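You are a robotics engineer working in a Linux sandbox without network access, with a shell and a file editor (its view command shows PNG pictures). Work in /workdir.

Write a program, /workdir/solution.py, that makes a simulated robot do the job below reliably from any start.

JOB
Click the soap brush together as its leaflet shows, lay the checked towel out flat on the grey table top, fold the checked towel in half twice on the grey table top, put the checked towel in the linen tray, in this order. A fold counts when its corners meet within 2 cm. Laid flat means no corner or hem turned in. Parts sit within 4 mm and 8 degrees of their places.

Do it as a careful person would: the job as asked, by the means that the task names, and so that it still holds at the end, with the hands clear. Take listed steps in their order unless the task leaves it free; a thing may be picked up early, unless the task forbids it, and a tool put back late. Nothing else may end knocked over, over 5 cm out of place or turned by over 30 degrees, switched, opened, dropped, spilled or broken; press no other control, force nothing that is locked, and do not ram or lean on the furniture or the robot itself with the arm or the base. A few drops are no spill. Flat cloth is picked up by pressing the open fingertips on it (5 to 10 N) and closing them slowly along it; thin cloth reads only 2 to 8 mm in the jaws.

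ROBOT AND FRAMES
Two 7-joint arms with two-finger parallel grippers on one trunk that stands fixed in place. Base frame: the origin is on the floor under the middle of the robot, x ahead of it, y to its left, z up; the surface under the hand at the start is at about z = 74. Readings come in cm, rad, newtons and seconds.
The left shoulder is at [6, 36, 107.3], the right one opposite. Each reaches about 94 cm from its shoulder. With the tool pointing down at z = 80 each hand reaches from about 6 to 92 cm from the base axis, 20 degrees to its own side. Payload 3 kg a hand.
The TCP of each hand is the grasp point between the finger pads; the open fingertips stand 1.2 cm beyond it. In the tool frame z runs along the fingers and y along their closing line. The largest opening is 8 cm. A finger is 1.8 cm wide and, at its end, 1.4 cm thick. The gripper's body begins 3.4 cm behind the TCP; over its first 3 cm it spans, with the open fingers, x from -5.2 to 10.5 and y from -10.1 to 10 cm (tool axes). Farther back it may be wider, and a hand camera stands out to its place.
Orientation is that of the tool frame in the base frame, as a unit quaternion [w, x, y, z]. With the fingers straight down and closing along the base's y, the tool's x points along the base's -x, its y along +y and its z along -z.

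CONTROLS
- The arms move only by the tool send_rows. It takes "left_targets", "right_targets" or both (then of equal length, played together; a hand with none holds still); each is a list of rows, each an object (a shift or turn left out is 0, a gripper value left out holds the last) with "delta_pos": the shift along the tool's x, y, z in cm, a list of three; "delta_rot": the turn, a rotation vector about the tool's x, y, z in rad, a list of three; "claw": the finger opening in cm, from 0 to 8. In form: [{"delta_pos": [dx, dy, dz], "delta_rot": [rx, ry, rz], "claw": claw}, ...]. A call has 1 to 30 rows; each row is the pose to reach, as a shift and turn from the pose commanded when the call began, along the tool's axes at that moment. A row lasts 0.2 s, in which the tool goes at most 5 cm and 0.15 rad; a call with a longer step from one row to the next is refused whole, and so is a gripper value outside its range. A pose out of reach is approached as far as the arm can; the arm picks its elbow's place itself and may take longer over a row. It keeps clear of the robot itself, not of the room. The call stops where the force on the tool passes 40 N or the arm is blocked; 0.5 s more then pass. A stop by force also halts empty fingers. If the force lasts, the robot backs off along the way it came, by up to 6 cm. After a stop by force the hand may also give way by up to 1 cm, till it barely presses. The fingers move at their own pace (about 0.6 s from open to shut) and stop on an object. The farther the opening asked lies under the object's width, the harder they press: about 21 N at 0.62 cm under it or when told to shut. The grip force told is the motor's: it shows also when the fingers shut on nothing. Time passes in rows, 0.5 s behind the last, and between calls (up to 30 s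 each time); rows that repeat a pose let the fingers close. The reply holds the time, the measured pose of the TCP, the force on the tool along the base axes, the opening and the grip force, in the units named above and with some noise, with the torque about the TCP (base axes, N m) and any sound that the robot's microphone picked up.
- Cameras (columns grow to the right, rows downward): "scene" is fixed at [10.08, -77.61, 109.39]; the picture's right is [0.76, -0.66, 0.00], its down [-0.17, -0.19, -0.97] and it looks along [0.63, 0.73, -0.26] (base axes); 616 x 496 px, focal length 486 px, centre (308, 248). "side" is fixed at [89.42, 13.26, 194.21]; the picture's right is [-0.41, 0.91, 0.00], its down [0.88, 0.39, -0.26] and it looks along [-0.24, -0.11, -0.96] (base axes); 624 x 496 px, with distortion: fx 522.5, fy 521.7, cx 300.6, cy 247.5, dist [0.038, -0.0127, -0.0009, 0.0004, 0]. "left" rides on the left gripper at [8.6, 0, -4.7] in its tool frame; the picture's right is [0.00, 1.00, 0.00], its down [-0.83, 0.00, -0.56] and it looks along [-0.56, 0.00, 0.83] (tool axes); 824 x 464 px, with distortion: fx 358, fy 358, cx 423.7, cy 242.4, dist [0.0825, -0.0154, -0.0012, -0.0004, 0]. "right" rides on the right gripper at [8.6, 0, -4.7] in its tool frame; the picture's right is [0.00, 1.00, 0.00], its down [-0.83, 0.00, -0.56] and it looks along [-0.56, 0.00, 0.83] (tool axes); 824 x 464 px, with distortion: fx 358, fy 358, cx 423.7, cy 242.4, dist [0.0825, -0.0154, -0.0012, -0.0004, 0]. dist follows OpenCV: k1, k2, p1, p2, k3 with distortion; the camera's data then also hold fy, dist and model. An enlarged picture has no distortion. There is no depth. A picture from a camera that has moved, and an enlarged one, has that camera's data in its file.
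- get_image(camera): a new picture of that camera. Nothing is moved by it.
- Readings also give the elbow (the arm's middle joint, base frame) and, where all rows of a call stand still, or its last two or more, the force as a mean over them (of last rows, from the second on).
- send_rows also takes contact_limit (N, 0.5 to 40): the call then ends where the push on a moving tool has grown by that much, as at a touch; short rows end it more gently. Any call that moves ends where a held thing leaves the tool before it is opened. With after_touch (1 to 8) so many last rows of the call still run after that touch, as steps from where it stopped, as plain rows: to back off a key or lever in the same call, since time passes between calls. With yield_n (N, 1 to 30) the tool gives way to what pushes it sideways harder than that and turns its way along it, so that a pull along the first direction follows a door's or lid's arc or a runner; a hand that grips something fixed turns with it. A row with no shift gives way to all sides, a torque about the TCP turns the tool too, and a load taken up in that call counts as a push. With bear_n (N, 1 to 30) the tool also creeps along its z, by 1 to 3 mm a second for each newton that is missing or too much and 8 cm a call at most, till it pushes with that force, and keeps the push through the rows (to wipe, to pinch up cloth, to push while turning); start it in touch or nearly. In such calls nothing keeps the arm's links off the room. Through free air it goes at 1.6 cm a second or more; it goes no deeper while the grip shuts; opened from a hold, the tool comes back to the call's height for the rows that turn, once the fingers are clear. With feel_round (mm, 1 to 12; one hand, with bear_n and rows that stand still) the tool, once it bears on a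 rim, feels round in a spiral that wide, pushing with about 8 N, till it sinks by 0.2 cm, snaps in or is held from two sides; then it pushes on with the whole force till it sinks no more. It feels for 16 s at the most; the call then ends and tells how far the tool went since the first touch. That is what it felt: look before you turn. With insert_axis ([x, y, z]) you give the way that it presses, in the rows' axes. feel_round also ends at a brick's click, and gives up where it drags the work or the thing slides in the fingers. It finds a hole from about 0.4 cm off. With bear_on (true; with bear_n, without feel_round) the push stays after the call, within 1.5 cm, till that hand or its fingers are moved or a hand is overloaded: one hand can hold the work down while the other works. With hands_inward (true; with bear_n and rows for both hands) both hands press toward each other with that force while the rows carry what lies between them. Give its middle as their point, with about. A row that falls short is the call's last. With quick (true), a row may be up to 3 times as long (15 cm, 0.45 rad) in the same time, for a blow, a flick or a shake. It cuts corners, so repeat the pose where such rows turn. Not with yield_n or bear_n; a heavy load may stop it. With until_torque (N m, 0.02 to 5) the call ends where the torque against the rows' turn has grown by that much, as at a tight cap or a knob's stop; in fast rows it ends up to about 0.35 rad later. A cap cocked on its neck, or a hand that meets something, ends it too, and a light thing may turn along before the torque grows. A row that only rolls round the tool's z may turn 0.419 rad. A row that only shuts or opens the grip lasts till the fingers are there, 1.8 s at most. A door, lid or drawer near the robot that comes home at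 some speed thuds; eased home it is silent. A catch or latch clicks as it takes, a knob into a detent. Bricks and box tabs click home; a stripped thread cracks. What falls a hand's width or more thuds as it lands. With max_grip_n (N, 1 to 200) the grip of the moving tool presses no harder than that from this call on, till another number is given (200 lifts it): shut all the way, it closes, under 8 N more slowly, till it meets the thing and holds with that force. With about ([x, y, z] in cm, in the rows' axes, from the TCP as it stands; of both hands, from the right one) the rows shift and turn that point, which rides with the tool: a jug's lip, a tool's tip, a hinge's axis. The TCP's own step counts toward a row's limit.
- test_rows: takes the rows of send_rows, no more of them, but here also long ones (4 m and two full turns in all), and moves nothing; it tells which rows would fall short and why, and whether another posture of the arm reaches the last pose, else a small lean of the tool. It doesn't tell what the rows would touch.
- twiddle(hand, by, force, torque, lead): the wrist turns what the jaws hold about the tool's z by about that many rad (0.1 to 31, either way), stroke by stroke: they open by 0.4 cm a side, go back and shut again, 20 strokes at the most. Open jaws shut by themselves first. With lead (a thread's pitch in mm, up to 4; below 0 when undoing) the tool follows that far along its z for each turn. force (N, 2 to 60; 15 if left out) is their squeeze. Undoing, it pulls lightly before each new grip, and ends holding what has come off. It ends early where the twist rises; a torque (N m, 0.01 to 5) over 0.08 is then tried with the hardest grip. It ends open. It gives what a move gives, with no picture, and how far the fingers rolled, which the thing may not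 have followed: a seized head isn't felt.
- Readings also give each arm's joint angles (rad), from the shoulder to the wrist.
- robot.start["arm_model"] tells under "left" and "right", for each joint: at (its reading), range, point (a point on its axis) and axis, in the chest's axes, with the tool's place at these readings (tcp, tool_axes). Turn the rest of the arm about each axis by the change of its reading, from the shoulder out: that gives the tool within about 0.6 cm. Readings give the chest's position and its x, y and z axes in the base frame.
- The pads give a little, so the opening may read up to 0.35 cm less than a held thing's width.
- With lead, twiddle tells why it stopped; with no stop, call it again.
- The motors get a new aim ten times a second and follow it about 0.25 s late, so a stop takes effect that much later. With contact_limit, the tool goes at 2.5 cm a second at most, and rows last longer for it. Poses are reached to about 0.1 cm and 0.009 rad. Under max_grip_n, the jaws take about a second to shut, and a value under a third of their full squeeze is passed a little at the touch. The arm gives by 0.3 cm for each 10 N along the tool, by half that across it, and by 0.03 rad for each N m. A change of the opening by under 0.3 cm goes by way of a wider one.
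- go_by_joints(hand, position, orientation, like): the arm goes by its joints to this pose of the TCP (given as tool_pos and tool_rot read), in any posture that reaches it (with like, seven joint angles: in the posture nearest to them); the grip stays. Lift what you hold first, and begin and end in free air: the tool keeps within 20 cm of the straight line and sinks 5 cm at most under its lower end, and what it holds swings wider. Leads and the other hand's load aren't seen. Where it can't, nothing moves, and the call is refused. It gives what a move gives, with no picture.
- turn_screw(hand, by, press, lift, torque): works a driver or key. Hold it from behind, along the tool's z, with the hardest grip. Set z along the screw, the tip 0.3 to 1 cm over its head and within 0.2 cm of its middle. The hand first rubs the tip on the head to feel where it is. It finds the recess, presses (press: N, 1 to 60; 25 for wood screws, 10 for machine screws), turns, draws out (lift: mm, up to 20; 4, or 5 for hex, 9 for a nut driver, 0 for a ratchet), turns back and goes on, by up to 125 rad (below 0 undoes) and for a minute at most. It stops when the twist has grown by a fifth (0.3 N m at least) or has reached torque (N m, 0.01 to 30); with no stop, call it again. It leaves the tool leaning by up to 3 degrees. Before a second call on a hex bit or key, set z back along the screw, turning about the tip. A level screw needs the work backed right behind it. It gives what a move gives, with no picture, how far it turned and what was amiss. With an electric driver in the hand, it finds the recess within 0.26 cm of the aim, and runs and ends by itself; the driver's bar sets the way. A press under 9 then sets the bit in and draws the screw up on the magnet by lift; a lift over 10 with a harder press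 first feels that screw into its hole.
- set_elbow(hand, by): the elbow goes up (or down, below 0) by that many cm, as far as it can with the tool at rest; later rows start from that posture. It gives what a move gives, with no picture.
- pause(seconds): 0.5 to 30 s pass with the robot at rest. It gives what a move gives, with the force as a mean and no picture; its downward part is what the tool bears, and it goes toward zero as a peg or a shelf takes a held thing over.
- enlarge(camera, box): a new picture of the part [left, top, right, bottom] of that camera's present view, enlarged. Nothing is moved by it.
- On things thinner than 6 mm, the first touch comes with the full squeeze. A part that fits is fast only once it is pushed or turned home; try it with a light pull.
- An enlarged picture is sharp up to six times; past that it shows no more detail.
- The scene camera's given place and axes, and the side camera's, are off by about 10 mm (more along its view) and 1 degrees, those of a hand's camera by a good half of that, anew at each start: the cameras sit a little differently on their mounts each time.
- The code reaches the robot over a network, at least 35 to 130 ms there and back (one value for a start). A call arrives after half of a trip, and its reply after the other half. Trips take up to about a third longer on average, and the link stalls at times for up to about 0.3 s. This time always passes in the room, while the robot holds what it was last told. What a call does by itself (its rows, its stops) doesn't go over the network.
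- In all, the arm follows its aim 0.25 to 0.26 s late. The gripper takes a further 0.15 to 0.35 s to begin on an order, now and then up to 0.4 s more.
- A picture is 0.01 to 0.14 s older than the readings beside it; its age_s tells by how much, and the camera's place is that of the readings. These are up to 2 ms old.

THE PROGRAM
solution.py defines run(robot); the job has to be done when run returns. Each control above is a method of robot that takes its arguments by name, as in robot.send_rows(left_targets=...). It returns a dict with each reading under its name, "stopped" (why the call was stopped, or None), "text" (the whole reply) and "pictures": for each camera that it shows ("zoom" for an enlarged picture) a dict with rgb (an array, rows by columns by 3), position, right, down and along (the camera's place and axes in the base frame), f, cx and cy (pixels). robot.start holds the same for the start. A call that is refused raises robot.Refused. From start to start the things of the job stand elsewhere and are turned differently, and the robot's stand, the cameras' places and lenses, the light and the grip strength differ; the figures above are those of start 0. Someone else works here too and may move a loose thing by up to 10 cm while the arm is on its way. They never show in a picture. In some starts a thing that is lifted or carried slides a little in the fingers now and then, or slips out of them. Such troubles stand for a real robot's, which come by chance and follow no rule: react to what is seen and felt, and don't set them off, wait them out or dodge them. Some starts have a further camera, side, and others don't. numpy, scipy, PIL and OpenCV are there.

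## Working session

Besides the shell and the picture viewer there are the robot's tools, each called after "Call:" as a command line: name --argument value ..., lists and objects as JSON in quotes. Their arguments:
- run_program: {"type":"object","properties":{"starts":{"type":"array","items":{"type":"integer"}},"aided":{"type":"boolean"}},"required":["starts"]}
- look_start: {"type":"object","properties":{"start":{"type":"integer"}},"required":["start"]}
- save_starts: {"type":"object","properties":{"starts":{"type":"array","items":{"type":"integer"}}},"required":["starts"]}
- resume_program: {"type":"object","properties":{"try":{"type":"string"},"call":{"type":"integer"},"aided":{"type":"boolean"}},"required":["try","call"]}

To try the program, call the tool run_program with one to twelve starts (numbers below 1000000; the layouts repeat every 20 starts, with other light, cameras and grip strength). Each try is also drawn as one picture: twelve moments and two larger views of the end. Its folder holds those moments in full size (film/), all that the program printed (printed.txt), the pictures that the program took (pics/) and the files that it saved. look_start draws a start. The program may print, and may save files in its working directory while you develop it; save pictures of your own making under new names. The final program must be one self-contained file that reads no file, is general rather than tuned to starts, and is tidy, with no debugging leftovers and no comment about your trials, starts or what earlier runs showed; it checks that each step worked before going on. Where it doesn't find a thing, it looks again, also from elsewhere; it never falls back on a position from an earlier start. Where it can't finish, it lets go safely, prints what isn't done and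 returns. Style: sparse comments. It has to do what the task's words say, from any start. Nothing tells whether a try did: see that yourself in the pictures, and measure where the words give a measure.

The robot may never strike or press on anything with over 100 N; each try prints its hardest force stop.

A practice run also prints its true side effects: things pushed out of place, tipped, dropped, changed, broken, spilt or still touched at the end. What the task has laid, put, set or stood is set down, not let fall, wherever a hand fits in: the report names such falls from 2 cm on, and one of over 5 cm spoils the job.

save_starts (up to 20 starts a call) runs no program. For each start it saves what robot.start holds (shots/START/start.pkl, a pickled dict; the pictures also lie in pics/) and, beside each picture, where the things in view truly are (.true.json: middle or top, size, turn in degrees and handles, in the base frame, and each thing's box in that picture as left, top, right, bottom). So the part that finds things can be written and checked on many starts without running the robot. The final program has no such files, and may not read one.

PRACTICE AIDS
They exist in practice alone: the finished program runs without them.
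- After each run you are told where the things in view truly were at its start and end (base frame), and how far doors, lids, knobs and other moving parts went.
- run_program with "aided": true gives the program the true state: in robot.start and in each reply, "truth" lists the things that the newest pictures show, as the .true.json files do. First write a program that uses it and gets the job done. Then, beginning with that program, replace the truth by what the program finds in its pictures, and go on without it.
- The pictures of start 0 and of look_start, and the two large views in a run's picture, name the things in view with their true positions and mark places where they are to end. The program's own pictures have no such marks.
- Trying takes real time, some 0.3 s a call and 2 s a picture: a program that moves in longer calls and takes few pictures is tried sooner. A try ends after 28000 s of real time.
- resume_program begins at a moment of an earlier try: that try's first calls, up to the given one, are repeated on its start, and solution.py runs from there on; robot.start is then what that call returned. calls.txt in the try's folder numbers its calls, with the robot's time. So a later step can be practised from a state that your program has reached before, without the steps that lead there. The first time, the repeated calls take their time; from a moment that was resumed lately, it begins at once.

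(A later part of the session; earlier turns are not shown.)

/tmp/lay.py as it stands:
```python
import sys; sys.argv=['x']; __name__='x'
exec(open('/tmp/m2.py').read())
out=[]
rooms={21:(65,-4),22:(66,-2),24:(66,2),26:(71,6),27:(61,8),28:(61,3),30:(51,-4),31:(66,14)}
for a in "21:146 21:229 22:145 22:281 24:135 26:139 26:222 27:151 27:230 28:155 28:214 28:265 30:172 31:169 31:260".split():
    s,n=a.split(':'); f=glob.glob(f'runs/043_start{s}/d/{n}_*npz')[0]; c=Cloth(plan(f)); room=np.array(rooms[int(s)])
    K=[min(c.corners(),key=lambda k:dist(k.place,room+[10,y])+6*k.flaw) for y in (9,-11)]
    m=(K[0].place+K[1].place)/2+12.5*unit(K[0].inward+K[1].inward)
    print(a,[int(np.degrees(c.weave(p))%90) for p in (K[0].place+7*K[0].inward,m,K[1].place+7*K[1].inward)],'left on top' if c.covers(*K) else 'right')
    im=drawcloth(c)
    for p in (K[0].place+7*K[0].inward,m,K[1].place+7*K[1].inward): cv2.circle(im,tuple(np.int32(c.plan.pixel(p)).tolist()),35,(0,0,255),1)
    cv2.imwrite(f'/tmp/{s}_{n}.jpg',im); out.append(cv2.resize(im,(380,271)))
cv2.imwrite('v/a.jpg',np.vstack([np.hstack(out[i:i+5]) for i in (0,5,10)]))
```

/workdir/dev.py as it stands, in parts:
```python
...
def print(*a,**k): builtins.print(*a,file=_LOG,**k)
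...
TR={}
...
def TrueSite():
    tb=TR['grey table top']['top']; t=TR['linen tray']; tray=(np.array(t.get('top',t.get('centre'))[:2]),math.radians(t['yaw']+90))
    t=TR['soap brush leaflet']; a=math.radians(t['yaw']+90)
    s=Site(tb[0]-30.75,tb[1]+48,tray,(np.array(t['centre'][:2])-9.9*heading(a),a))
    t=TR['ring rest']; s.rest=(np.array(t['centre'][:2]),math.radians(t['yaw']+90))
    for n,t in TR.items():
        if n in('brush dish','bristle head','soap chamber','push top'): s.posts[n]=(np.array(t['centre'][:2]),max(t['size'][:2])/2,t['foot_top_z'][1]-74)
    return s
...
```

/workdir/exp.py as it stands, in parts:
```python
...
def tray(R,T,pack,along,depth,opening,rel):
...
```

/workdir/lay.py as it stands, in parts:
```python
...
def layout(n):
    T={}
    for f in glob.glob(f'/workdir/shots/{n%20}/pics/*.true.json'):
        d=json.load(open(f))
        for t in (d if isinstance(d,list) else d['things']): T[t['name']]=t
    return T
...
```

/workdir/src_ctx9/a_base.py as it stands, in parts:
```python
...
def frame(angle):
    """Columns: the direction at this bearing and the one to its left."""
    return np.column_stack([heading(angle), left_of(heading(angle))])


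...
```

```bash
cd /workdir && cat exp.py; cat solution.py; cat ed.py; ls
```

```text
def tsheet():
    C=np.array(TR['checked towel']['own_corners'])[:,:2]; m=C.mean(0)
    return np.array([C[np.argmax((C-m)@s)] for s in ((-1,1),(1,1),(1,-1),(-1,-1))])
def look(T,tag):
    T.stand_over(T.room); c=T.see('right',T.room,(23,32),0.2); h=Sheet(c.outline); DEBUG_STAGE(tag,h,T); return c,h
def stance(T,hand,way,v):
    a,b,c,d=tsheet(); left=unit(a+b-c-d); ahead=-left_of(left)
    p={('left',1):b,('right',1):c,('left',-1):a,('right',-1):d}[hand,way]
    u,w=-SIDE[hand]*left,-way*ahead
    if v[0]=='across': return T.stance(hand,p+v[1]*unit(u+w),bearing(u+w),False,v[2])
    if v[0]=='along': return T.stance(hand,p+v[1]*unit(u+w),bearing(u+w),True,v[2])
    if v[0]=='par': return T.stance(hand,p+v[1]*w+v[3]*u,bearing(u),False,v[2])
def both(T,ahead,span,height,sl):
    return {h:T.holding(h,T.spot(ahead,SIDE[h]*span/2),height,T.angle-SIDE[h]*(math.pi/2-sl[h])) for h in HANDS}
def cycle(R,T,way,vs,rel,pic=False):
    A=T.arms; vs=dict(zip(HANDS,vs)); print('CYCLE',way,vs,rel)
    try:
        T.pinch({h:stance(T,h,way,vs[h]) for h in HANDS},ease=1.6,press=6)
    except Lost as e:
        print('LOST',e); T.release(HANDS,5); return look(T,'x')
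    sl={h:-way*math.pi/4*(vs[h][0]!='par') for h in HANDS}; span=T.span()-3
    T.carry(T.rise(HANDS,8),both(T,-way*4,span,40,sl),both(T,-way*13,span,40,sl))
    span=T.stretch(48)-0.8
    if pic: sidepic(R,at(T.spot(-way*13,0),96),30)
    T.carry(*(both(T,way*a,span,z,sl) for a,z in [(-19,34),(-16,29),(-10,25),(0,15),(10,6),(14.5,rel[0])]),speed=16)
    if pic: [R.get_image(camera=h) for h in HANDS]
    if rel[1]: A.grip(HANDS,0,0,0,rel[2],bear_n=rel[1]); T.twist.clear()
    else: T.release(HANDS,rel[2])
    return look(T,'c')
def tq(A,h): return (A.rot(h).T@np.array(A.last[h+'_wrist_torque']))[0]
def trypinch(R,T,ways,v,press,mode):
    A=T.arms; R.get_image(camera='scene')
    S={h:stance(T,h,ways[h],v) for h in ways}
    A.move({h:(s[0]+3*UP,s[1]) for h,s in S.items()},{h:(s[0]+0.6*UP,s[1]) for h,s in S.items()},claw=dict.fromkeys(S,v[2]),max_grip_n=200,speed=12)
    A.grip(S,None,None,None,bear_n=press)
    pre={h:f"z{A.pos(h)[2]:.2f} tilt{A.rot(h)[2,1]*1000:.0f} tq{tq(A,h):.2f}" for h in S}; t=A.last['time']
    if mode[0]=='m': st=A.grip(S,0,bear_n=press,max_grip_n=mode[1])
    else: st=A.grip(S,*np.arange(v[2]-mode[1],0.2,-mode[1]),0,bear_n=press)
    t=A.last['time']-t; w={h:A.width(h) for h in S}
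    A.move(T.rise(S,1.5),claw=dict.fromkeys(S,0),hold=1)
    print('PINCH',v,press,mode,f'{t:.1f}s',*(f"| {pre[h][:6]} {pre[h].split()[-1]} w{w[h]}>{A.width(h)}/{A.last[h+'_grip_force']:.0f} {'ok' if A.width(h)>0.08 else 'MISS'}" for h in S),'STOP' if st else '')
    A.move({h:(s[0]+0.4*UP,s[1]) for h,s in S.items()})
    A.grip(S,0,0,v[2]+0.5,bear_n=3,max_grip_n=200); A.move(T.rise(S,3))
def layers(axis):
    C=np.array(TR['checked towel']['own_corners']); m=C[:,:2].mean(0)
    print('   > along',((C[:,:2]-m)@axis).round(1),'across',((C[:,:2]-m)@left_of(axis)).round(1),'z',C[:,2]-74,'max',round(max(dist(a,b) for a in C for b in C),1))
def tray(R,T,pack,along,depth,opening,rel):
    A=T.arms; hand,inward='right',bearing(pack.left); layers(pack.left)
    place=pack.corners[2:].mean(0)+depth*pack.left; middle,angle=T.site.tray
    T.pinch({hand:T.stance(hand,place,inward,along,opening,angle-inward+0.6)},clear=3,press=10)
    lift=[(place+4*pack.left,6,inward),(place+14*pack.left,18,inward),(place+12*pack.left,26,inward),(middle+12*heading(angle),26,angle)]
    T.carry(*({hand:T.holding(hand,*s)} for s in lift),speed=15,hold=3)
    sidepic(R,A.pos(hand)-10*UP,17)
    n=23.8-depth-along*opening/2
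    path=[(12,n+3),(9,n-0.5),(15-n,6.5),(11-n,2.6 if rel=='air' else 1.8)]
    T.carry(*({hand:T.holding(hand,middle+a*heading(angle),z,angle,('tray',))} for a,z in path),speed=12)
    if rel=='air': T.release([hand],7)
    else:
        A.grip([hand],0,0,0,opening,bear_n=3); T.twist.clear()
        if along: A.go(hand,A.pos(hand)-at(heading(angle),0)*opening/2,speed=6,bear_n=3)
    c=T.find(middle); DEBUG_STAGE('t',Sheet(c.outline),T); layers(heading(angle))
def closeup(T,hand,p,d=24,yaw=0,pitch=-0.2):
    A=T.arms; A.move(T.rise([hand],8),{hand:T.eyes.pose_for(hand,at(p,74),d,yaw,pitch)},claw={hand:8}); T.eyes.look(hand,at(p,74)+lattice((-7,7),(-7,7),(0,)))
def smooth(R,T,h,v):
    A=T.arms; a,b,c,d=h.corners; way=1 if h.lengths[1]<h.lengths[0] else -1
    S={};goal={}
    for hand,p in zip(HANDS,(b,c) if way>0 else (a,d)):
        u,w=-SIDE[hand]*h.left,-way*h.ahead
        if v==0: S[hand]=T.stance(hand,p+3*u+6.5*w,bearing(u),False,0.5); goal[hand]=(-2.2*u-0.5*w,0.5)
        if v==1: S[hand]=T.stance(hand,p+4.2*(u+w),bearing(u+w),False,3.5); goal[hand]=(-1.8*u-1.0*w,5.0)
        if v==2: S[hand]=T.stance(hand,p+3*u+9.5*w,bearing(u),False,8); goal[hand]=(-2.2*u-0.5*w,8)
        if v==3: S[hand]=T.stance(hand,p+3*u+3*w,bearing(u),False,0.5); goal[hand]=(-2.2*u-1.2*w,0.5)
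    A.move({h:A.leaned(h,s[0]+12*UP,s[1],0.8) for h,s in S.items()},{h:(s[0]+1.6*UP,s[1]) for h,s in S.items()},claw={h:s[3] for h,s in S.items()},max_grip_n=200)
    A.move({h:(s[0]+0.3*UP,s[1]) for h,s in S.items()},contact_limit=3)
    A.send({h:[(A.pos(h)+k*at(goal[h][0],0),A.rot(h),goal[h][1] if k>0 else None) for k in (0,0,0,0.2,0.4,0.6,0.8,1,1)] for h in S},bear_n=4)
    A.move(T.rise(HANDS,6))
def blunt(c,h):
    k=int(np.argmax([np.linalg.norm(c.outline-p,axis=1).min() for p in h.corners])); p=h.corners[k]
    hand='left' if k<2 else 'right'; u=-SIDE[hand]*h.left; w=h.ahead*(1 if k in(0,3) else -1)
    return hand,p,unit(u+w)
def rub(R,T,c,h,depth,run):
    A=T.arms; hand,p,n=blunt(c,h); A.go(OTHER[hand],T.aside(OTHER[hand]))
    s=T.stance(hand,p+depth*n,bearing(n),False,6)
    A.move({hand:A.leaned(hand,s[0]+12*UP,s[1],0.8)},{hand:(s[0]+1.6*UP,s[1])},claw={hand:6},max_grip_n=200)
    A.move({hand:(s[0]+0.3*UP,s[1])},contact_limit=3); p0=A.pos(hand)
    A.send({hand:[(p0+k*at(n,0),A.rot(hand),None) for k in (0,0,*np.arange(0,run+.1,1.0))]},bear_n=4); sidepic(R,at(p+5*n,74),12)
    A.send({hand:[(p0+k*at(n,0),A.rot(hand),None) for k in np.arange(run,-.1,-1.0)]},bear_n=4)
    A.move(T.rise([hand],6))
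def relay(R,T,c,hem,way,path):
    A=T.arms; h=Sheet(c.outline); a,b,cc,d=h.corners
    K={hand:min(c.corners(),key=lambda k:dist(k.place,p)) for hand,p in zip(HANDS,(b,cc) if hem>0 else (a,d))}
    T.pinch({hand:T.corner_stance(hand,k,bearing(k.inward),0) for hand,k in K.items()},ease=1.6)
    slant,span=-way*math.pi/4,np.clip(T.span()-2,26,39)
    T.carry(T.rise(HANDS,8),T.both(-way*4,span,40,slant),T.both(-way*13,span,40,slant))
    span=T.stretch(48)-0.8; sidepic(R,at(T.spot(-way*13,0),94),27)
    T.carry(*(T.both(way*x,span,z,slant) for x,z in path),speed=16); T.release(HANDS,5)
EDGE=[(-23,38),(-23,22),(-10,12),(4,5),(11,3.5),(14.5,1.5)]
def rub(R,T,c,h,depth,run,back,op=6,press=4,where=None):
    A=T.arms; hand,p,n=where or blunt(c,h); A.go(OTHER[hand],T.aside(OTHER[hand]))
    s=T.stance(hand,p+depth*n,bearing(n),False,op)
    A.move({hand:A.leaned(hand,s[0]+12*UP,s[1],0.8)},{hand:(s[0]+1.6*UP,s[1])},claw={hand:op},max_grip_n=200)
    A.move({hand:(s[0]+0.3*UP,s[1])},contact_limit=3); p0=A.pos(hand)
    A.send({hand:[(p0+k*at(n,0),A.rot(hand),None) for k in (0,0,*np.arange(0,run+.1,1.0),*np.arange(run,run-back-.1,-1.0))]},bear_n=press)
    A.move(T.rise([hand],6))
def fold2(R,T,strip,op,bias):
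    hand,inward="right",T.angle+math.pi/2
    T.pinch({hand:T.stance(hand,strip.middle+bias*strip.left-0.5*strip.ahead,bearing(strip.left),True,op)},layers=2,clear=2.2)
    path=[(2,24),(14,24),(12,21),(5,18),(-8,6),(-12,2)]
    T.carry(T.rise([hand],18),*({hand:T.holding(hand,T.spot(-3,l),z+(8-op)/2*(z>10),inward)} for l,z in path[:2]),speed=15)
    sidepic(R,T.arms.pos(hand)-10*UP,15)
    T.carry(*({hand:T.holding(hand,T.spot(-3,l),z+(8-op)/2*(z>10),inward)} for l,z in path[2:]),speed=15)
    T.release([hand],5.0)
def scoop(R,T,pack,edge,op,share,way,path,press=8):
    A=T.arms; hand,inward="right",bearing(pack.left); layers(pack.left)
    place=pack.corners[2:].mean(0)+(edge+op/2)*pack.left; middle,angle=T.site.tray
    later=angle+math.pi*(way>0); s=T.stance(hand,place,inward,True,op,later-inward+0.4); T.touch({hand:s},press,3); p0,r0=A.pose(hand)
    ws=[*np.arange(op-0.45,1.5,-0.45)]
    rows=[(p0+at(pack.left,0)*share*(op-w0)/2,r0,w) for w0,w in zip([op]+ws,ws+[ws[-1]])]
    st=A.send({hand:rows+[(rows[-1][0],r0,0)]*2},bear_n=press,max_grip_n=15); w=A.width(hand)
    A.move(T.rise([hand],0.8),claw={hand:0},hold=2,max_grip_n=16); print('   > shut',w,A.width(hand),st); T.twist[hand]=s[2]
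    lift=[(place+5*pack.left,6,inward),(place+14*pack.left,18,inward),(place+12*pack.left,26,inward),(middle+way*path[0][0]*heading(angle),26,later)]
    T.carry(*({hand:T.holding(hand,*s)} for s in lift),speed=15,hold=3)
    sidepic(R,A.pos(hand)-12*UP,16); print('   > z',np.array(TR['checked towel']['own_corners'])[:,2]-A.pos(hand)[2]+1.2,A.width(hand))
    n=23.6-edge-op
    T.carry(*({hand:T.holding(hand,middle+way*a*heading(angle),z,later,('tray',))} for a,z in path),speed=12)
    T.release([hand],5)
    c=T.find(middle); DEBUG_STAGE('t',Sheet(c.outline),T); layers(heading(angle))
def cornerof(h,k):
    hand='left' if k<2 else 'right'; u=-SIDE[hand]*h.left; w=h.ahead*(1 if k in(0,3) else -1)
    return hand,h.corners[k],unit(u+w)
def dig(R,T,h,k,depth,path):
    A=T.arms; hand,p,n=cornerof(h,k); o=OTHER[hand]
    A.go(o,A.leaned(o,at(p+[-4,-SIDE[hand]*30],74+10),down(SIDE[hand]*1.45,0.7)),claw=8)
    s=T.stance(hand,p+depth*n,bearing(n),False,5); T.pinch({hand:s}); r0=A.rot(hand); tip=A.pos(hand)+TIP*r0[:,2]
    for run,z,pitch,pic in path:
        r=turn(at(left_of(n),0)*pitch)@r0; A.go(hand,(at(tip[:2]+run*n,74+z)-TIP*r[:,2],r),speed=10)
        if pic: T.eyes.look(o,at(tip[:2]+(run-4)*n,76)+lattice((-7,7),(-3,3),(-3,5))); print('   >',TR['checked towel']['own_corners'][1])
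    T.release([hand],5)
def iron(R,T,h,k,z):
    A=T.arms; hand,p,n=cornerof(h,k); o=OTHER[hand]
    q=h.middle+12*n; so=T.stance(o,q,bearing(-n),False,3); s=T.stance(hand,p+8*n,bearing(n),False,0.5)
    T.touch({hand:s,o:so},4); p0=A.pos(hand)
    A.go(hand,p0+z*UP,p0+z*UP-7.5*at(n,0),speed=6); A.grip([hand],None,None,None,bear_n=5); A.move(T.rise(HANDS,6))
def rep(R,tag):
    C=own(R); print('   >',tag,'z',(C[:,2]-74).round(1),'hems',np.array([dist(C[i],C[(i+1)%4]) for i in range(4)]).round(1),'diag',round(dist(C[0],C[2]),1),round(dist(C[1],C[3]),1)); return C
def iron1(R,T,h,k,z):
    A=T.arms; hand,p,n=cornerof(h,k); o=OTHER[hand]; A.go(o,T.aside(o)); rep(R,'before')
    r=down(bearing(n)+math.pi/2*(1 if abs(A.wrist(hand,at(p,0),bearing(n)+math.pi/2))<1.6 else -1))
    A.go(hand,(at(p+8*n,86),r),at(p+8*n,75.2+z),claw=0.5); A.go(hand,at(p+1*n,75.2+z),speed=6); rep(R,'slid')
    A.grip([hand],*[None]*10,bear_n=6); rep(R,'pressed'); A.move(T.rise([hand],8)); rep(R,'up')
    A.wait(10); rep(R,'10s')
def hang(R,T,c,hem,ahead=0):
    A=T.arms; h=Sheet(c.outline); a,b,cc,d=h.corners
    K={hand:min(c.corners(),key=lambda k:dist(k.place,p)) for hand,p in zip(HANDS,(b,cc) if hem>0 else (a,d))}
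    T.pinch({hand:T.corner_stance(hand,k,bearing(k.inward),0) for hand,k in K.items()},ease=1.6)
    slant,span=-hem*math.pi/4,np.clip(T.span()-2,26,39)
    T.carry(T.rise(HANDS,8),T.both(0,span,42,slant),T.both(ahead,span,42,slant))
    return T.stretch(48)-0.8,slant
def shake(T,offs):
    A=T.arms
    return A.send({h:[(A.pos(h)+np.array(o,float),A.rot(h),None) for o in offs] for h in HANDS},quick=True)
def flip(R,T,c,slant,end=14.2):
    A=T.arms; h=Sheet(c.outline); a,b,cc,d=h.corners
    K={hand:min(c.corners(),key=lambda k:dist(k.place,p)) for hand,p in zip(HANDS,(a,d))}
    T.pinch({hand:T.corner_stance(hand,k,bearing(k.inward),0) for hand,k in K.items()},ease=1.6)
    span=np.clip(T.span()-2,26,39)
    T.carry(T.rise(HANDS,8),T.both(-4,span,40,slant),T.both(-13,span,40,slant)); span=T.stretch(48)-0.8
    brink=T.site.front-T.room[0]-4.5
    T.carry(*(T.both(x,span,z,slant) for x,z in [(brink,38),(brink,22),(-10,12),(4,5),(end-3,3.5),(end,1.5)]),speed=16); T.release(HANDS,5)
def skim(T,paths,z,op=0.5):
    A=T.arms; rot={}
    for hand,(p,q) in paths.items():
        y=min((bearing(q-p)+k*math.pi for k in (0,1)),key=lambda y:abs(A.wrist(hand,at(p,0),y))); rot[hand]=A.leaned(hand,at(q,77),down(y),1.0)[1]
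    def P(hand,p,dz): r=rot[hand]; return at(p,74+dz+0.9*abs(r[2,0])+(op/2+1.4)*abs(r[2,1]))-TIP*r[:,2],r
    A.move({h:A.leaned(h,*P(h,p,10)) for h,(p,q) in paths.items()},{h:P(h,p,2) for h,(p,q) in paths.items()},claw=dict.fromkeys(paths,op))
    A.move({h:P(h,p,z) for h,(p,q) in paths.items()},speed=6); A.move({h:P(h,q,z) for h,(p,q) in paths.items()},speed=8); A.move(T.rise(paths,6))
def comb(T,hand,strokes,hold,z,op=0.5,press=None,quarter=False):
    A=T.arms; o=OTHER[hand]
    so=T.stance(o,hold,0,False,3); A.go(hand,T.rise([hand],8*(A.pos(hand)[2]<86))[hand],A.leaned(hand,at(strokes[0][1],90),down()))
    T.touch({o:so},8); A.grip([o],None,None,bear_n=8,bear_on=True)
    for p,q in strokes:
        while (s:=T.stance(hand,q,bearing(q-p),quarter,op)) is None or A.slack(hand,at(p,76),s[1])<0.5: q=q+0.5*unit(p-q)
        e,r=s[0],s[1]; b=e+at(p-q,0)
        A.go(hand,A.pos(hand)+4*UP,A.leaned(hand,b+5*UP,r,0.5),(b+1.5*UP,r),claw=op)
        if press:
            A.go(hand,(b+0.3*UP,r),speed=6); A.send({hand:[(b+k*(e-b),r,None) for k in [0,0,0,*np.linspace(0,1,9)]]},bear_n=press)
        else: A.go(hand,(b+z*UP,r),(b+z*UP,r),(e+z*UP,r),speed=7)
        print('   > F',A.force(hand).round(1),A.pos(hand)[2])
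    A.move(T.rise(HANDS,6))
def ends(R):
    C=own(R)[:,:2]; m=C.mean(0); l=C[C[:,1]>m[1]].mean(0); r=C[C[:,1]<m[1]].mean(0); return l,r
def restretch(R,T):
    A=T.arms; l,r=ends(R); u=unit(l-r); w=-left_of(u); gap=(47.6-dist(l,r))/2
    A.move(T.rise(HANDS,8))
    T.touch({h:T.stance(h,p+7.5*w-SIDE[h]*3*u,bearing(-SIDE[h]*u),False,8) for h,p in zip(HANDS,(l,r))},5)
    T.slide({h:[(k*gap*SIDE[h]*u,8) for k in (0.15,0.3,0.45,0.6,0.75,0.9,1,1)] for h in HANDS},5)
    A.move(T.rise(HANDS,12),{'left':T.aside('left')})
def nip(R,T,off,ops,press,lift=7):
    A=T.arms; hand='right'; l,r=ends(R); u=unit(l-r); w=-left_of(u); print('CYCLE',off,ops,press,'len',round(dist(l,r),1))
    s=T.stance(hand,(l+r)/2+7.7*w+off*u,bearing(u),True,ops[0]); T.touch({hand:s},press,2.2); ws=[]
    for i,op in enumerate(ops):
        if i: A.go(hand,A.pos(hand)+0.6*UP,claw=1.5,max_grip_n=200); A.grip([hand],op); A.go(hand,s[0]+0.5*UP); A.grip([hand],None,None,None,bear_n=press)
        T.slide({hand:[((0,0),x) for x in (op,0,0)]},press); ws.append(A.width(hand))
    A.move(T.rise([hand],0.8),claw={hand:0},hold=2,max_grip_n=16); ws.append(A.width(hand)); p=A.pos(hand)
    A.go(hand,p+lift*UP,speed=12); ws.append(A.width(hand)); print('   >',ws); R.enlarge(camera='right',box=[174,140,674,464])
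    A.go(hand,p+1*UP,speed=12); A.grip([hand],4)
    restretch(R,T)
def midfold(R,T,strip,op,press,x=-0.5):
    A=T.arms; hand,inward="right",bearing(strip.left); C0=own(R)
    s=T.stance(hand,strip.middle+x*strip.ahead,inward,True,op,math.pi-inward); T.touch({hand:s},press,2.2)
< truncated lines 211-212 >
...A.move(T.rise([hand],0.8),claw={hand:0},hold=2,max_grip_n=40); T.twist[hand]=s[2]; print('   > w',w,A.width(hand),'moved',((own(R)-C0)[:,:2]@strip.left).round(1))
    brink=np.array([T.site.front,T.room[1]-3])
    T.carry(T.rise([hand],22),{hand:T.holding(hand,brink-[4,0],24,math.pi)},speed=15,hold=2); sidepic(R,A.pos(hand)-11*UP,16)
    T.draw(hand,brink,0.0,[(-4,13),(6,7),(18,4),(24.5,2)]); look(T,'b'); layers(heading(0))
def endscoop(R,T,strip,op,out,roll,press):
    A=T.arms; hand,back="right",strip.left; inward=bearing(back); C0=own(R); end=strip.corners[2:].mean(0)
    p,r,tw,_=T.stance(hand,end+(op/2-out)*back,inward,True,op,-inward)
    r=turn(at(left_of(back),0)*-roll)@r; s=(p,r,tw,op); T.touch({hand:s},press,2.2)
    ws=np.arange(op-0.45,1.5,-0.45); n=len(ws)
    T.slide({hand:[(0.225*min(k,n)*back,ws[min(k,n-1)]*(k<n+1)) for k in range(n+3)]},press); w=A.width(hand)
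    A.move(T.rise([hand],0.8),claw={hand:0},hold=2,max_grip_n=16); T.twist[hand]=tw; print('   > w',w,A.width(hand),'moved',((own(R)-C0)[:,:2]@strip.left).round(1))
    T.carry({hand:T.holding(hand,end+8*back,8,inward)}); R.enlarge(camera='right',box=[174,140,674,464])
    return end
def zfold(R,T,strip,end):
    A=T.arms; hand="right"; back=strip.left; brink=np.array([T.site.front,T.room[1]-3])
    T.carry(*({hand:T.holding(hand,*s)} for s in [(end+22*back,28,bearing(back)),(end+26*back,48,bearing(back)),(brink-[4,0],48,0)]),speed=15,hold=3)
    sidepic(R,A.pos(hand)-23*UP,27)
    T.carry(*({hand:T.holding(hand,brink+[a,0],z,0)} for a,z in [(-4,14),(8,8),(24,10),(30,18),(30,26)]),speed=14); sidepic(R,at(brink+[16,0],84),20)
    C=np.array(TR['checked towel']['own_corners']); tip=C[C[:,2]<80,:2].mean(0); print('   > tip',tip-brink,C)
    T.carry(*({hand:T.holding(hand,tip+[a,0],z,0)} for a,z in [(24,20),(16,14),(8,6),(4.3,2)]),speed=12); T.release([hand],5)
    look(T,'b'); layers(heading(0))
def rolled(T,hand,place,z,yaw,direction,roll):
    r=turn(at(left_of(heading(direction)),0)*roll)@down(yaw); pt=at(place,74+z)
    r=T.arms.leaned(hand,pt-TIP*r[:,2],r,1.2)[1]; return pt-TIP*r[:,2],r
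def midgrab(R,T,strip,op,press,x=-0.5,y=0,grip=40):
    A=T.arms; hand,inward="right",bearing(strip.left); C0=own(R)
    s=T.stance(hand,strip.middle+x*strip.ahead+y*strip.left,inward,True,op,-inward); T.touch({hand:s},press,2.2)
    T.slide({hand:[((0,0),w) for w in (op,0,0)]},press); w=A.width(hand)
    A.move(T.rise([hand],0.8),claw={hand:0},hold=2,max_grip_n=grip); T.twist[hand]=s[2]; print('   > w',w,A.width(hand),'moved',((own(R)-C0)[:,:2]@strip.left).round(1))
    T.carry(T.rise([hand],22),speed=15)
LAND={'A':(math.pi,[(32,24,0),(30,18,0.2),(20,11,0.7),(8,8,1.0),(6.5,2,0)]),
      'A0':(math.pi,[(32,24,0),(30,18,0),(20,10,0),(9,5,0),(6.5,2,0)]),
      'B':(0,[(-9,22,0),(-9,7,0),(6,6,0),(18,4,0),(24.5,2,0)]),
      'C':(0,[(-9,22,0),(-9,9,0.5),(4,8,0.9),(22,8,0.9),(24.5,2,0)])}
def land(R,T,name,pic=False):
    A=T.arms; hand='right'; d,path=LAND[name]; brink=np.array([T.site.front,T.room[1]-3])
    P=[{hand:rolled(T,hand,brink+[a,0],z,T.twist[hand],d,r)} for a,z,r in path]
    T.carry(P[0],speed=15,hold=4)
    if pic: sidepic(R,A.pos(hand)-11*UP,16)
    T.carry(*P[1:],speed=12); own(R); print('CYCLE',name); layers(heading(d))
def relift(T,name):
    A=T.arms; d=LAND[name][0]; b=-at(heading(d),0); p=A.pos('right')
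    T.carry({'right':p+4*b+9*UP},{'right':p+14*b+18*UP},{'right':p+17*b+21*UP},speed=15)
def section(R,T,off,op,press,step,x=1.1):
    A=T.arms; hand='right'; l,r=ends(R); u=unit(l-r); w=-left_of(u); print('CYCLE',off,op,press,step)
    s=T.stance(hand,(l+r)/2+x*w+off*u,bearing(u),True,op); T.touch({hand:s},press,2.2); ws=[]
    for a,b in ((op,op/2),(op/2,1.5),(1.5,0)):
        A.send({hand:[(*A.pose(hand),v) for v in [*np.arange(a-step,b+0.3,-step),b]]},bear_n=press,max_grip_n=30); ws.append(A.width(hand))
        R.enlarge(camera='right',box=[284,230,564,464])
    p=A.pos(hand); A.go(hand,p+4*UP,speed=12); ws.append(A.width(hand)); print('   >',ws); R.enlarge(camera='right',box=[284,230,564,464])
    A.go(hand,p+1*UP,speed=12); A.grip([hand],4); restretch(R,T)
def frontcam(T,p):
    T.arms.go('left',T.arms.leaned('left',at(p+[-27,1],83),down(0,0.72)),claw=8)
def frontpic(T,p,z0=-0.5,z1=5,half=5):
    T.eyes.look('left',at(p,74)+lattice((-8.5,0),(-half,half),(z0,z1)))
def staged(R,T,strip,op,press,w1,dz,grip=15,x=-0.5,pics=True,step=0.7):
    A=T.arms; hand,inward="right",bearing(strip.left); C0=own(R); p=strip.middle+x*strip.ahead
    s=T.stance(hand,p,inward,True,op,math.pi-inward); T.touch({hand:s},press,2.2); z0=A.pos(hand)[2]
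    if pics: frontcam(T,p)
    A.send({hand:[(*A.pose(hand),v) for v in [*np.arange(op-step,w1+0.3,-step),w1,w1]]},bear_n=press,max_grip_n=grip); ws=[A.width(hand)]
    if pics: frontpic(T,p)
    if dz is not None:
        A.go(hand,at(A.pos(hand),75.2+dz)); A.grip([hand],0,max_grip_n=grip); ws.append(A.width(hand))
        if pics: frontpic(T,p)
    T.twist[hand]=s[2]; mv=((own(R)-C0)[:,:2]@strip.left).round(1)
    T.carry(T.rise([hand],4),speed=10); ws.append(A.width(hand))
    if pics: frontpic(T,p,0,8,7); A.go('left',A.pos('left')+[0,15,15],T.aside('left'))
    T.carry(T.rise([hand],18),speed=15); ws.append(A.width(hand)); print('   > z',round(z0-75.2,2),'w',ws,'moved',mv)
def finish(R,T):
    T.draw('right',np.array([T.site.front,T.room[1]-3]),0.0,[(6,6),(18,4),(24.5,2)]); c,h=look(T,'b'); layers(heading(0)); return h
def gather(R,T,strip,strokes,dz,xg=-0.5,pics=True,grip=15):
    A=T.arms; hand,inward="right",bearing(strip.left); C0=own(R); p=strip.middle+xg*strip.ahead; ws=[]
    for i,(x,op,w1,press) in enumerate(strokes):
        s=T.stance(hand,strip.middle+x*strip.ahead,inward,True,op,math.pi-inward)
        if i==0:
            T.touch({hand:s},press,2.2)
            if pics: frontcam(T,p)
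        else:
            A.go(hand,A.pos(hand)+0.8*UP); A.grip([hand],op); A.go(hand,(s[0]+1.3*UP,s[1]),(s[0]+0.4*UP,s[1]),speed=8); A.grip([hand],None,None,None,bear_n=press)
        A.send({hand:[(*A.pose(hand),v) for v in [*np.arange(op-0.7,w1+0.3,-0.7),w1,w1]]},bear_n=press,max_grip_n=grip); ws.append(((own(R)-C0)[:,:2]@strip.left).round(1).tolist())
    s=T.stance(hand,p,inward,True,op,math.pi-inward); A.go(hand,A.pos(hand)+0.6*UP,(s[0]+dz*UP,s[1]),speed=8)
    if pics: frontpic(T,p)
    A.grip([hand],0,max_grip_n=grip); ws.append(A.width(hand)); T.twist[hand]=s[2]
    T.carry(T.rise([hand],4),speed=10)
    if pics: frontpic(T,p,0,8,7); A.go('left',A.pos('left')+[0,15,15],T.aside('left'))
    T.carry(T.rise([hand],18),speed=15); ws.append(A.width(hand)); print('   > ',ws)
def hangdraw(R,T,path=None,pic=True):
    A=T.arms; o=np.array([T.site.front,T.room[1]-3]); path=path or [(-9,26),(-9,7),(6,6),(18,4),(24.5,2)]
    L=[{'right':T.holding('right',o+[a,0],z,math.pi)} for a,z in path]; T.carry(L[0],speed=15,hold=4)
    if pic: sidepic(R,A.pos('right')-12*UP,15)
    own(R); layers(heading(0)); T.carry(*L[1:],speed=12); T.release(['right'],5); c,h=look(T,'b'); layers(heading(0)); return h
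def rescoop(T,pack):
    hand='right'; back=-pack.left*np.sign(pack.left[0]); crease,inward=pack.middle-pack.lengths.mean()/2*back,bearing(back)
    S={hand:T.stance(hand,crease+2.45*back,inward,True,5.5,math.pi+0.4-inward)}; T.touch(S,8,3)
    T.slide({hand:[(0.225*min(k,8)*back,(5.05-0.45*min(k,7))*(k<9)) for k in range(11)]},8); T.take_hold(S,(0.1,2))
    T.carry(*({hand:T.holding(hand,crease+run*back,z,inward)} for run,z in((7.5,6),(16,18),(20,27))),speed=15)
def tilted(T,hand,place,z,yaw,back,roll,op=0):
    """pose with the outer fingertip's inner edge at place/z; roll>0 points the tips along back"""
    r=turn(at(left_of(back),0)*-roll)@down(yaw); y=r[:,1]*np.sign(r[:2,1]@back)
    for _ in range(2):
        p=at(place,74+z)+y*op/2-TIP*r[:,2]
        if T.arms.slack(hand,p,r)<1: r=T.arms.leaned(hand,p,r,1.2)[1]
    return p,r
def plough(R,T,h,op,roll,press,pics=True):
    A=T.arms; hand,back='left',-h.left; end=h.corners[:2].mean(0); yaw=bearing(h.ahead); C0=own(R)
    p,r=tilted(T,hand,end-0.7*back,1.4*math.sin(max(roll,0)),yaw,back,roll,op)
    A.go('right',A.pos('right')+[0,-22,0]); T.touch({hand:(p,r,0,op)},press,2.2)
    if pics: A.go('right',A.leaned('right',at(end+[-27,-5],83),down(0.15,0.72)),claw=8)
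    pic=lambda:pics and T.eyes.look('right',at(A.pos(hand)[:2],A.pos(hand)[2]-2)+lattice((-8.5,0),(-6,6),(-2,4)))
    n=int((op-1)/0.5); ws=np.linspace(op,1.0,n+1)
    T.slide({hand:[((op-w)/2*back,w) for w in [*ws[1:],1.0]]},press); pic()
    A.grip([hand],0,max_grip_n=16); T.twist[hand]=0; w=A.width(hand)
    A.go(hand,A.pos(hand)+at(2*back,5),speed=10); pic()
    print('   > w',w,A.width(hand),'moved',((own(R)-C0)[:,:2]@h.left).round(1))
    if pics: A.go('right',A.pos('right')+[0,-20,15])
    A.go('right',(np.array([45,-55,112.]),down()))
def over(R,T,h,roll,short,z=1.5):
    A=T.arms; hand,back='left',-h.left; far=h.corners[2:].mean(0); yaw=bearing(h.ahead)
    L=[{hand:tilted(T,hand,far-a*back,b,yaw,back,c*roll)} for a,b,c in [(38,13,0),(26,18,0.5),(14,15,1),(6,8,1),(short+1,4,1),(short,z,1)]]
    T.carry(*L[:3],speed=14); sidepic(R,at(h.middle,82),22); T.carry(*L[3:],speed=12); sidepic(R,at(far,76),14)
    T.release([hand],5); A.go(hand,A.pos(hand)+[0,0,10]); look(T,'b'); layers(h.left)
def plough(R,T,h,op,take,roll,press,x=0):
    A=T.arms; hand,back='left',-h.left; end=h.corners[:2].mean(0)+x*h.ahead; yaw=bearing(h.ahead); C0=own(R)
    p,r=tilted(T,hand,end-(op-take)*back,1.4*math.sin(max(roll,0)),yaw,back,roll,op)
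    A.go('right',(np.array([45,-55,112.]),down())); T.touch({hand:(p,r,0,op)},press,2.2)
    n=int((op-1)/0.5); ws=np.linspace(op,1.0,n+1)
    T.slide({hand:[((op-w)/2*back,w) for w in [*ws[1:],1.0]]},press)
    A.grip([hand],0,max_grip_n=16); T.twist[hand]=0; w=A.width(hand)
    A.go(hand,A.pos(hand)+at(2*back,5),speed=10)
    print('   > w',w,A.width(hand),'moved',((own(R)-C0)[:,:2]@h.left).round(1))
def over(R,T,h,roll,path,rel,after,x=0):
    A=T.arms; hand,back='left',-h.left; far=h.corners[2:].mean(0)+x*h.ahead; yaw=bearing(h.ahead)
    P=lambda a,b,c=1:{hand:tilted(T,hand,far-a*back,b,yaw,back,c*roll)}
    T.carry(P(35,12,0),P(26,16,0.5),*(P(*p) for p in path),speed=13)
    cam=lambda:R.enlarge(camera='left',box=[174,140,674,464])
    cam(); T.release([hand],rel); cam()
    if after: A.move(*(P(*p) for p in after),speed=7); cam()
    A.go(hand,A.pos(hand)+[0,0,10]); look(T,'b'); layers(h.left)
def tryscoop(R,T,hand,edge,back,take,op,press,roll,stop,later=math.pi+0.4,lift=2.5):
    A=T.arms; inward=bearing(back); s=T.stance(hand,edge+(take-op/2)*back,inward,True,op,later-inward)
    S={hand:(s[0],turn(at(-roll*left_of(back),0))@s[1],*s[2:])}; T.touch(S,press,3)
    ws=np.linspace(op,stop,int((op-stop)/0.45)+1)[1:]; e=(op-stop)/2*back
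    T.slide({hand:[((op-w)/2*back,w) for w in ws]+[(e,stop),(e,0),(e,0)]},press); w=[A.width(hand)]
    A.move(T.rise([hand],0.8),claw={hand:0},hold=2,max_grip_n=16); w.append(A.width(hand)); T.twist[hand]=s[2]
    if lift: A.go(hand,A.pos(hand)+lift*UP,A.pos(hand)+lift*UP,A.pos(hand)+lift*UP,A.pos(hand),speed=8); w.append(A.width(hand))
    print('   > ',(take,op,press,roll,stop),w); return w[-1]
def swing(R,T,h,a0,l0,ang,at_l=5.4,hand='right',press=2,step=1.4):
    A=T.arms; P=h.middle+a0*h.ahead+l0*h.left; q=h.middle+(h.widths.mean()/2+0.9)*h.ahead+at_l*h.left; yaw=bearing(h.ahead)
    yaw+=min((0,math.pi),key=lambda t:abs(A.wrist(hand,q,yaw+t+ang/2)))
    s=(at(q+1.2*h.ahead,74+TIP),down(yaw),0,8); T.touch({hand:s},press,2); z=A.pos(hand)[2]
    n=int(abs(ang)*dist(q,P)/step)+1
    st=A.send({hand:[(at(P+frame(t)@(q-P),z),down(yaw+t),None) for t in np.linspace(0,ang,n+1)]},bear_n=press)
    A.go(hand,A.pos(hand)+at(frame(ang)@h.ahead*1.5,0.3),speed=8)
    m=P+frame(ang)@(h.middle-P); g=Sheet(T.find(m).outline); DEBUG_STAGE(2,g,T)
    print('   > want',m,'got',g.middle,'turned',round(math.degrees((bearing(g.left)-bearing(h.left))%math.pi)),st); return g
def shove(R,T,h,d,half,run,hand='right',press=2,look=True):
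    A=T.arms; q=h.middle-(half+0.9)*d; yaw=bearing(d)
    yaw+=min((0,math.pi),key=lambda t:abs(A.wrist(hand,q,yaw+t)))
    s=(at(q-1.8*d,74+TIP),down(yaw),0,8); T.touch({hand:s},press,2); z=A.pos(hand)[2]
    st=A.send({hand:[(at(q+t*d,z),down(yaw),None) for t in np.linspace(-1,run,int(run/1.2)+3)]},bear_n=press)
    A.go(hand,A.pos(hand)+at(-d*1.5,0.3),speed=8)
    m=h.middle+run*d; g=Sheet(T.find(m).outline); DEBUG_STAGE(2,g,T)
    print('   > want',m,'got',g.middle,'bearing',round(math.degrees(bearing(g.left))),st); return g
def sandwich(R,T,y,alpha,gap=0.4,hand='right',roll=1):
    A=T.arms; z=np.array([math.cos(alpha),0,-math.sin(alpha)]); r=turn([0,-(math.pi/2-alpha),0])@down(roll*math.pi/2)
    p=np.array([T.site.front-gap,y,74.0])-TIP*z
    A.go(hand,(p+[-7,0,10],r),p+[-7,0,0],claw=8); A.go(hand,p,speed=8,hold=1)
    cam=lambda:T.eyes.look('left',p+lattice((-5,5),(-3,3),(-4,4)))
    cam(); A.grip([hand],0,max_grip_n=16); cam(); print('   > w',A.width(hand),np.round(A.last[hand+'_joint angles'],1)); T.twist[hand]=roll*math.pi/2
def jut(R,T,y,under,close,pics=(4,2,0)):
    A=T.arms; hand='right'; P=np.array([T.site.front-2,y,74.5])
    def pose(a,h,t,op=8.0): r=turn([0,-t,0])@down(math.pi/2); return np.array([T.site.front+a,y,74+h])-op/2*r[:,1]-TIP*r[:,2],r
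    pic=lambda:T.eyes.look('left',P+lattice((-4.5,4.5),(-1,1),(-4,4)))
    A.go('left',A.leaned('left',np.array([T.site.front+0,y+40,85]),down(-1.57,0.78)),claw=8)
    T.carry(*({hand:pose(*p)} for p in((-6,9,0),(-6.5,3,0),(-6.2,-2.7,0.55))),claw={hand:8})
    for leg in under: T.carry(*({hand:pose(*p)} for p in leg),speed=8); pic()
    w0=8
    for w1 in pics:
        A.send({hand:[(*pose(*close(w),w),w) for w in np.arange(w0-0.5,w1-0.1,-0.5)]},max_grip_n=16); w0=w1; pic()
    A.grip([hand],0,max_grip_n=16); print('   > w',A.width(hand),A.force(hand)); T.twist[hand]=math.pi/2
exec(open('/workdir/dev.py').read()); exec(open('/workdir/exp.py').read())
@guarded
def run(robot):
    SHOW.clear(); R,A,E=prime(robot); T=Towel(A,E,load_site())
    jut(R,T,14.7,[[(-4.6,-3.8,.66),(-2.8,-3.6,.66)],[(-1.9,-1.5,.66)],[(-1.7,.7,.66)]],lambda w:(-1.5,0.8,0.66))
import re
class F:
    def __init__(s,n): s.p='/workdir/src/'+n+'.py'; s.s=open(s.p).read()
    def __enter__(s): return s
    def __exit__(s,t,*a):
        if t is None: open(s.p,'w').write(s.s)
    def r(s,a,b,n=1):
        assert a in s.s,a; s.s=s.s.replace(a,b,n)
    def m(s,name,new,ind='    '):
        m=re.search(r'^'+ind+'def '+name+r'\(.*?\n(?=\n+ {0,%d}\S|\Z)'%len(ind),s.s,re.S|re.M); assert m,name
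        s.s=s.s[:m.start()]+new.lstrip('\n')+s.s[m.end()+(0 if new else 1):]
__pycache__
brief.sh
cache
corn.py
crop.py
cyc.sh
dev.py
e1.py
e2.py
ed.py
exp.py
flipv.py
full.py
lay.py
loop.py
mm.sh
mont.py
pics
pics.sh
pl.sh
runs
shots
show.sh
solution.py
src
src_ctx7
src_ctx8
src_ctx9
start0
summ.py
t1.py
t2.py
t3.py
t4.py
t5.py
t6.py
tr.py
tw.sh
v
```

```bash
cd /workdir && cat > t7.py <<'E'
exec(open('dev.py').read())
import lay
for n in range(20):
    TR.clear(); TR.update(lay.layout(n)); TR.update(json.load(open('cache/leaf.json')).get(str(n),{}))
    S=TrueSite(); o=np.array([S.front,S.left])
    le=S.leaflet[0]+frame(S.leaflet[1])@[0,21]; re_=S.leaflet[0]-frame(S.leaflet[1])@[0,21]
    print(n,o.round(0),'rest',(S.rest[0]-o).round(0),round(math.degrees(S.rest[1])%180),'dish',(S.posts['brush dish'][0]-o).round(0),'leafL',(le-o).round(0),'R',(re_-o).round(0),'tray',(S.tray[0]-o).round(0))
print(S.posts['brush dish'],TR['grey table top'])
E
python3 t7.py; grep -n "def \|dish" src/f_brush.py | head -60
```

```text
0 [42. 53.] rest [24. -8.] 9 dish [ 26. -24.] leafL [37. -7.] R [ 39. -49.] tray [ 30. -82.]
1 [47. 38.] rest [ 19. -13.] 29 dish [ 22. -30.] leafL [ 37. -16.] R [ 35. -58.] tray [ 25. -80.]
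2 [47. 38.] rest [ 34. -20.] 167 dish [ 18. -19.] leafL [ 40. -11.] R [ 40. -53.] tray [ 25. -78.]
3 [42. 53.] rest [30. -7.] 159 dish [ 26. -24.] leafL [ 39. -10.] R [ 41. -52.] tray [ 24. -81.]
4 [47. 43.] rest [ 31. -10.] 19 dish [ 16. -22.] leafL [40. -5.] R [ 40. -47.] tray [ 32. -80.]
5 [37. 38.] rest [ 30. -10.] 9 dish [ 24. -21.] leafL [37. -7.] R [ 40. -49.] tray [ 22. -81.]
6 [52. 48.] rest [27. -8.] 155 dish [ 33. -19.] leafL [40. -3.] R [ 41. -45.] tray [ 31. -80.]
7 [42. 48.] rest [27. -7.] 20 dish [ 32. -29.] leafL [42. -7.] R [ 42. -49.] tray [ 20. -78.]
8 [42. 43.] rest [41. -6.] 174 dish [ 23. -27.] leafL [ 36. -13.] R [ 40. -55.] tray [ 22. -78.]
9 [42. 48.] rest [ 27. -12.] 12 dish [ 27. -32.] leafL [38. -5.] R [ 35. -47.] tray [ 30. -79.]
10 [32. 38.] rest [30. -5.] 12 dish [ 21. -16.] leafL [37. -6.] R [ 39. -48.] tray [ 21. -80.]
11 [47. 53.] rest [35. -9.] 15 dish [15. -4.] leafL [ 39. -18.] R [ 40. -60.] tray [ 26. -77.]
12 [32. 38.] rest [29. -7.] 151 dish [ 30. -21.] leafL [ 41. -11.] R [ 41. -52.] tray [ 19. -78.]
13 [42. 38.] rest [28. -8.] 4 dish [ 30. -28.] leafL [41. -7.] R [ 41. -49.] tray [ 30. -81.]
14 [37. 38.] rest [37. -3.] 179 dish [ 25. -18.] leafL [41. -7.] R [ 41. -49.] tray [ 26. -81.]
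15 [42. 43.] rest [ 18. -13.] 170 dish [ 19. -28.] leafL [ 37. -14.] R [ 41. -55.] tray [ 32. -82.]
16 [47. 53.] rest [ 35. -10.] 159 dish [ 23. -17.] leafL [ 41. -16.] R [ 36. -58.] tray [ 23. -83.]
17 [47. 43.] rest [39. -5.] 1 dish [ 26. -20.] leafL [ 37. -15.] R [ 37. -57.] tray [ 21. -84.]
18 [42. 33.] rest [30. -7.] 26 dish [ 10. -30.] leafL [ 41. -10.] R [ 39. -52.] tray [ 32. -83.]
19 [52. 43.] rest [ 31. -14.] 145 dish [ 30. -32.] leafL [39. -7.] R [ 39. -49.] tray [ 22. -83.]
(array([82. , 11.7]), 4.3, 2.0) {'name': 'grey table top', 'top': [82.8, -4.8, 74.0], 'size': [96.0, 61.5], 'yaw': -90.0}
4:    """Clicks the brush together in its dish, with the left hand."""
9:    def __init__(self, arms, eyes, site):
14:    def top(self):
17:    def note(self, part, place):
20:    def take_stock(self, views):
21:        """Notes where the dish, the loose parts and the heap of cloth lie."""
34:    def place_of(self, part):
50:    def pose(self, place, height, yaw=None):
55:    def go(self, *stops, **options):
58:    def tips(self):
62:    def choose(self, *grips):
73:    def hover(self, place, height, yaw, **options):
84:    def look(self, place, height):
87:    def sight(self, view, part, place, lift):
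96:    def sight_stack(self, view):
102:    def holds(self, part):
105:    def fetch(self, part):
129:    def put_on(self, part, home, yaw):
152:    def put_back(self, part, home):
159:    def seat_seal(self):
192:    def mount(self, part):
210:    def sits(self, part):
227:    def take_hold(self, part, *later):
242:    def let_go(self):
246:    def way_aside(self, edge):
247:        """Two straight slides that take the dish well to the left of the given place."""
252:        def open_to(end):
265:    def slide_aside(self, edge):
266:        """Draws the dish along by the brush and sets the brush back in its middle."""
279:    def holds_together(self):
292:    def assemble(self, views, edge):
```

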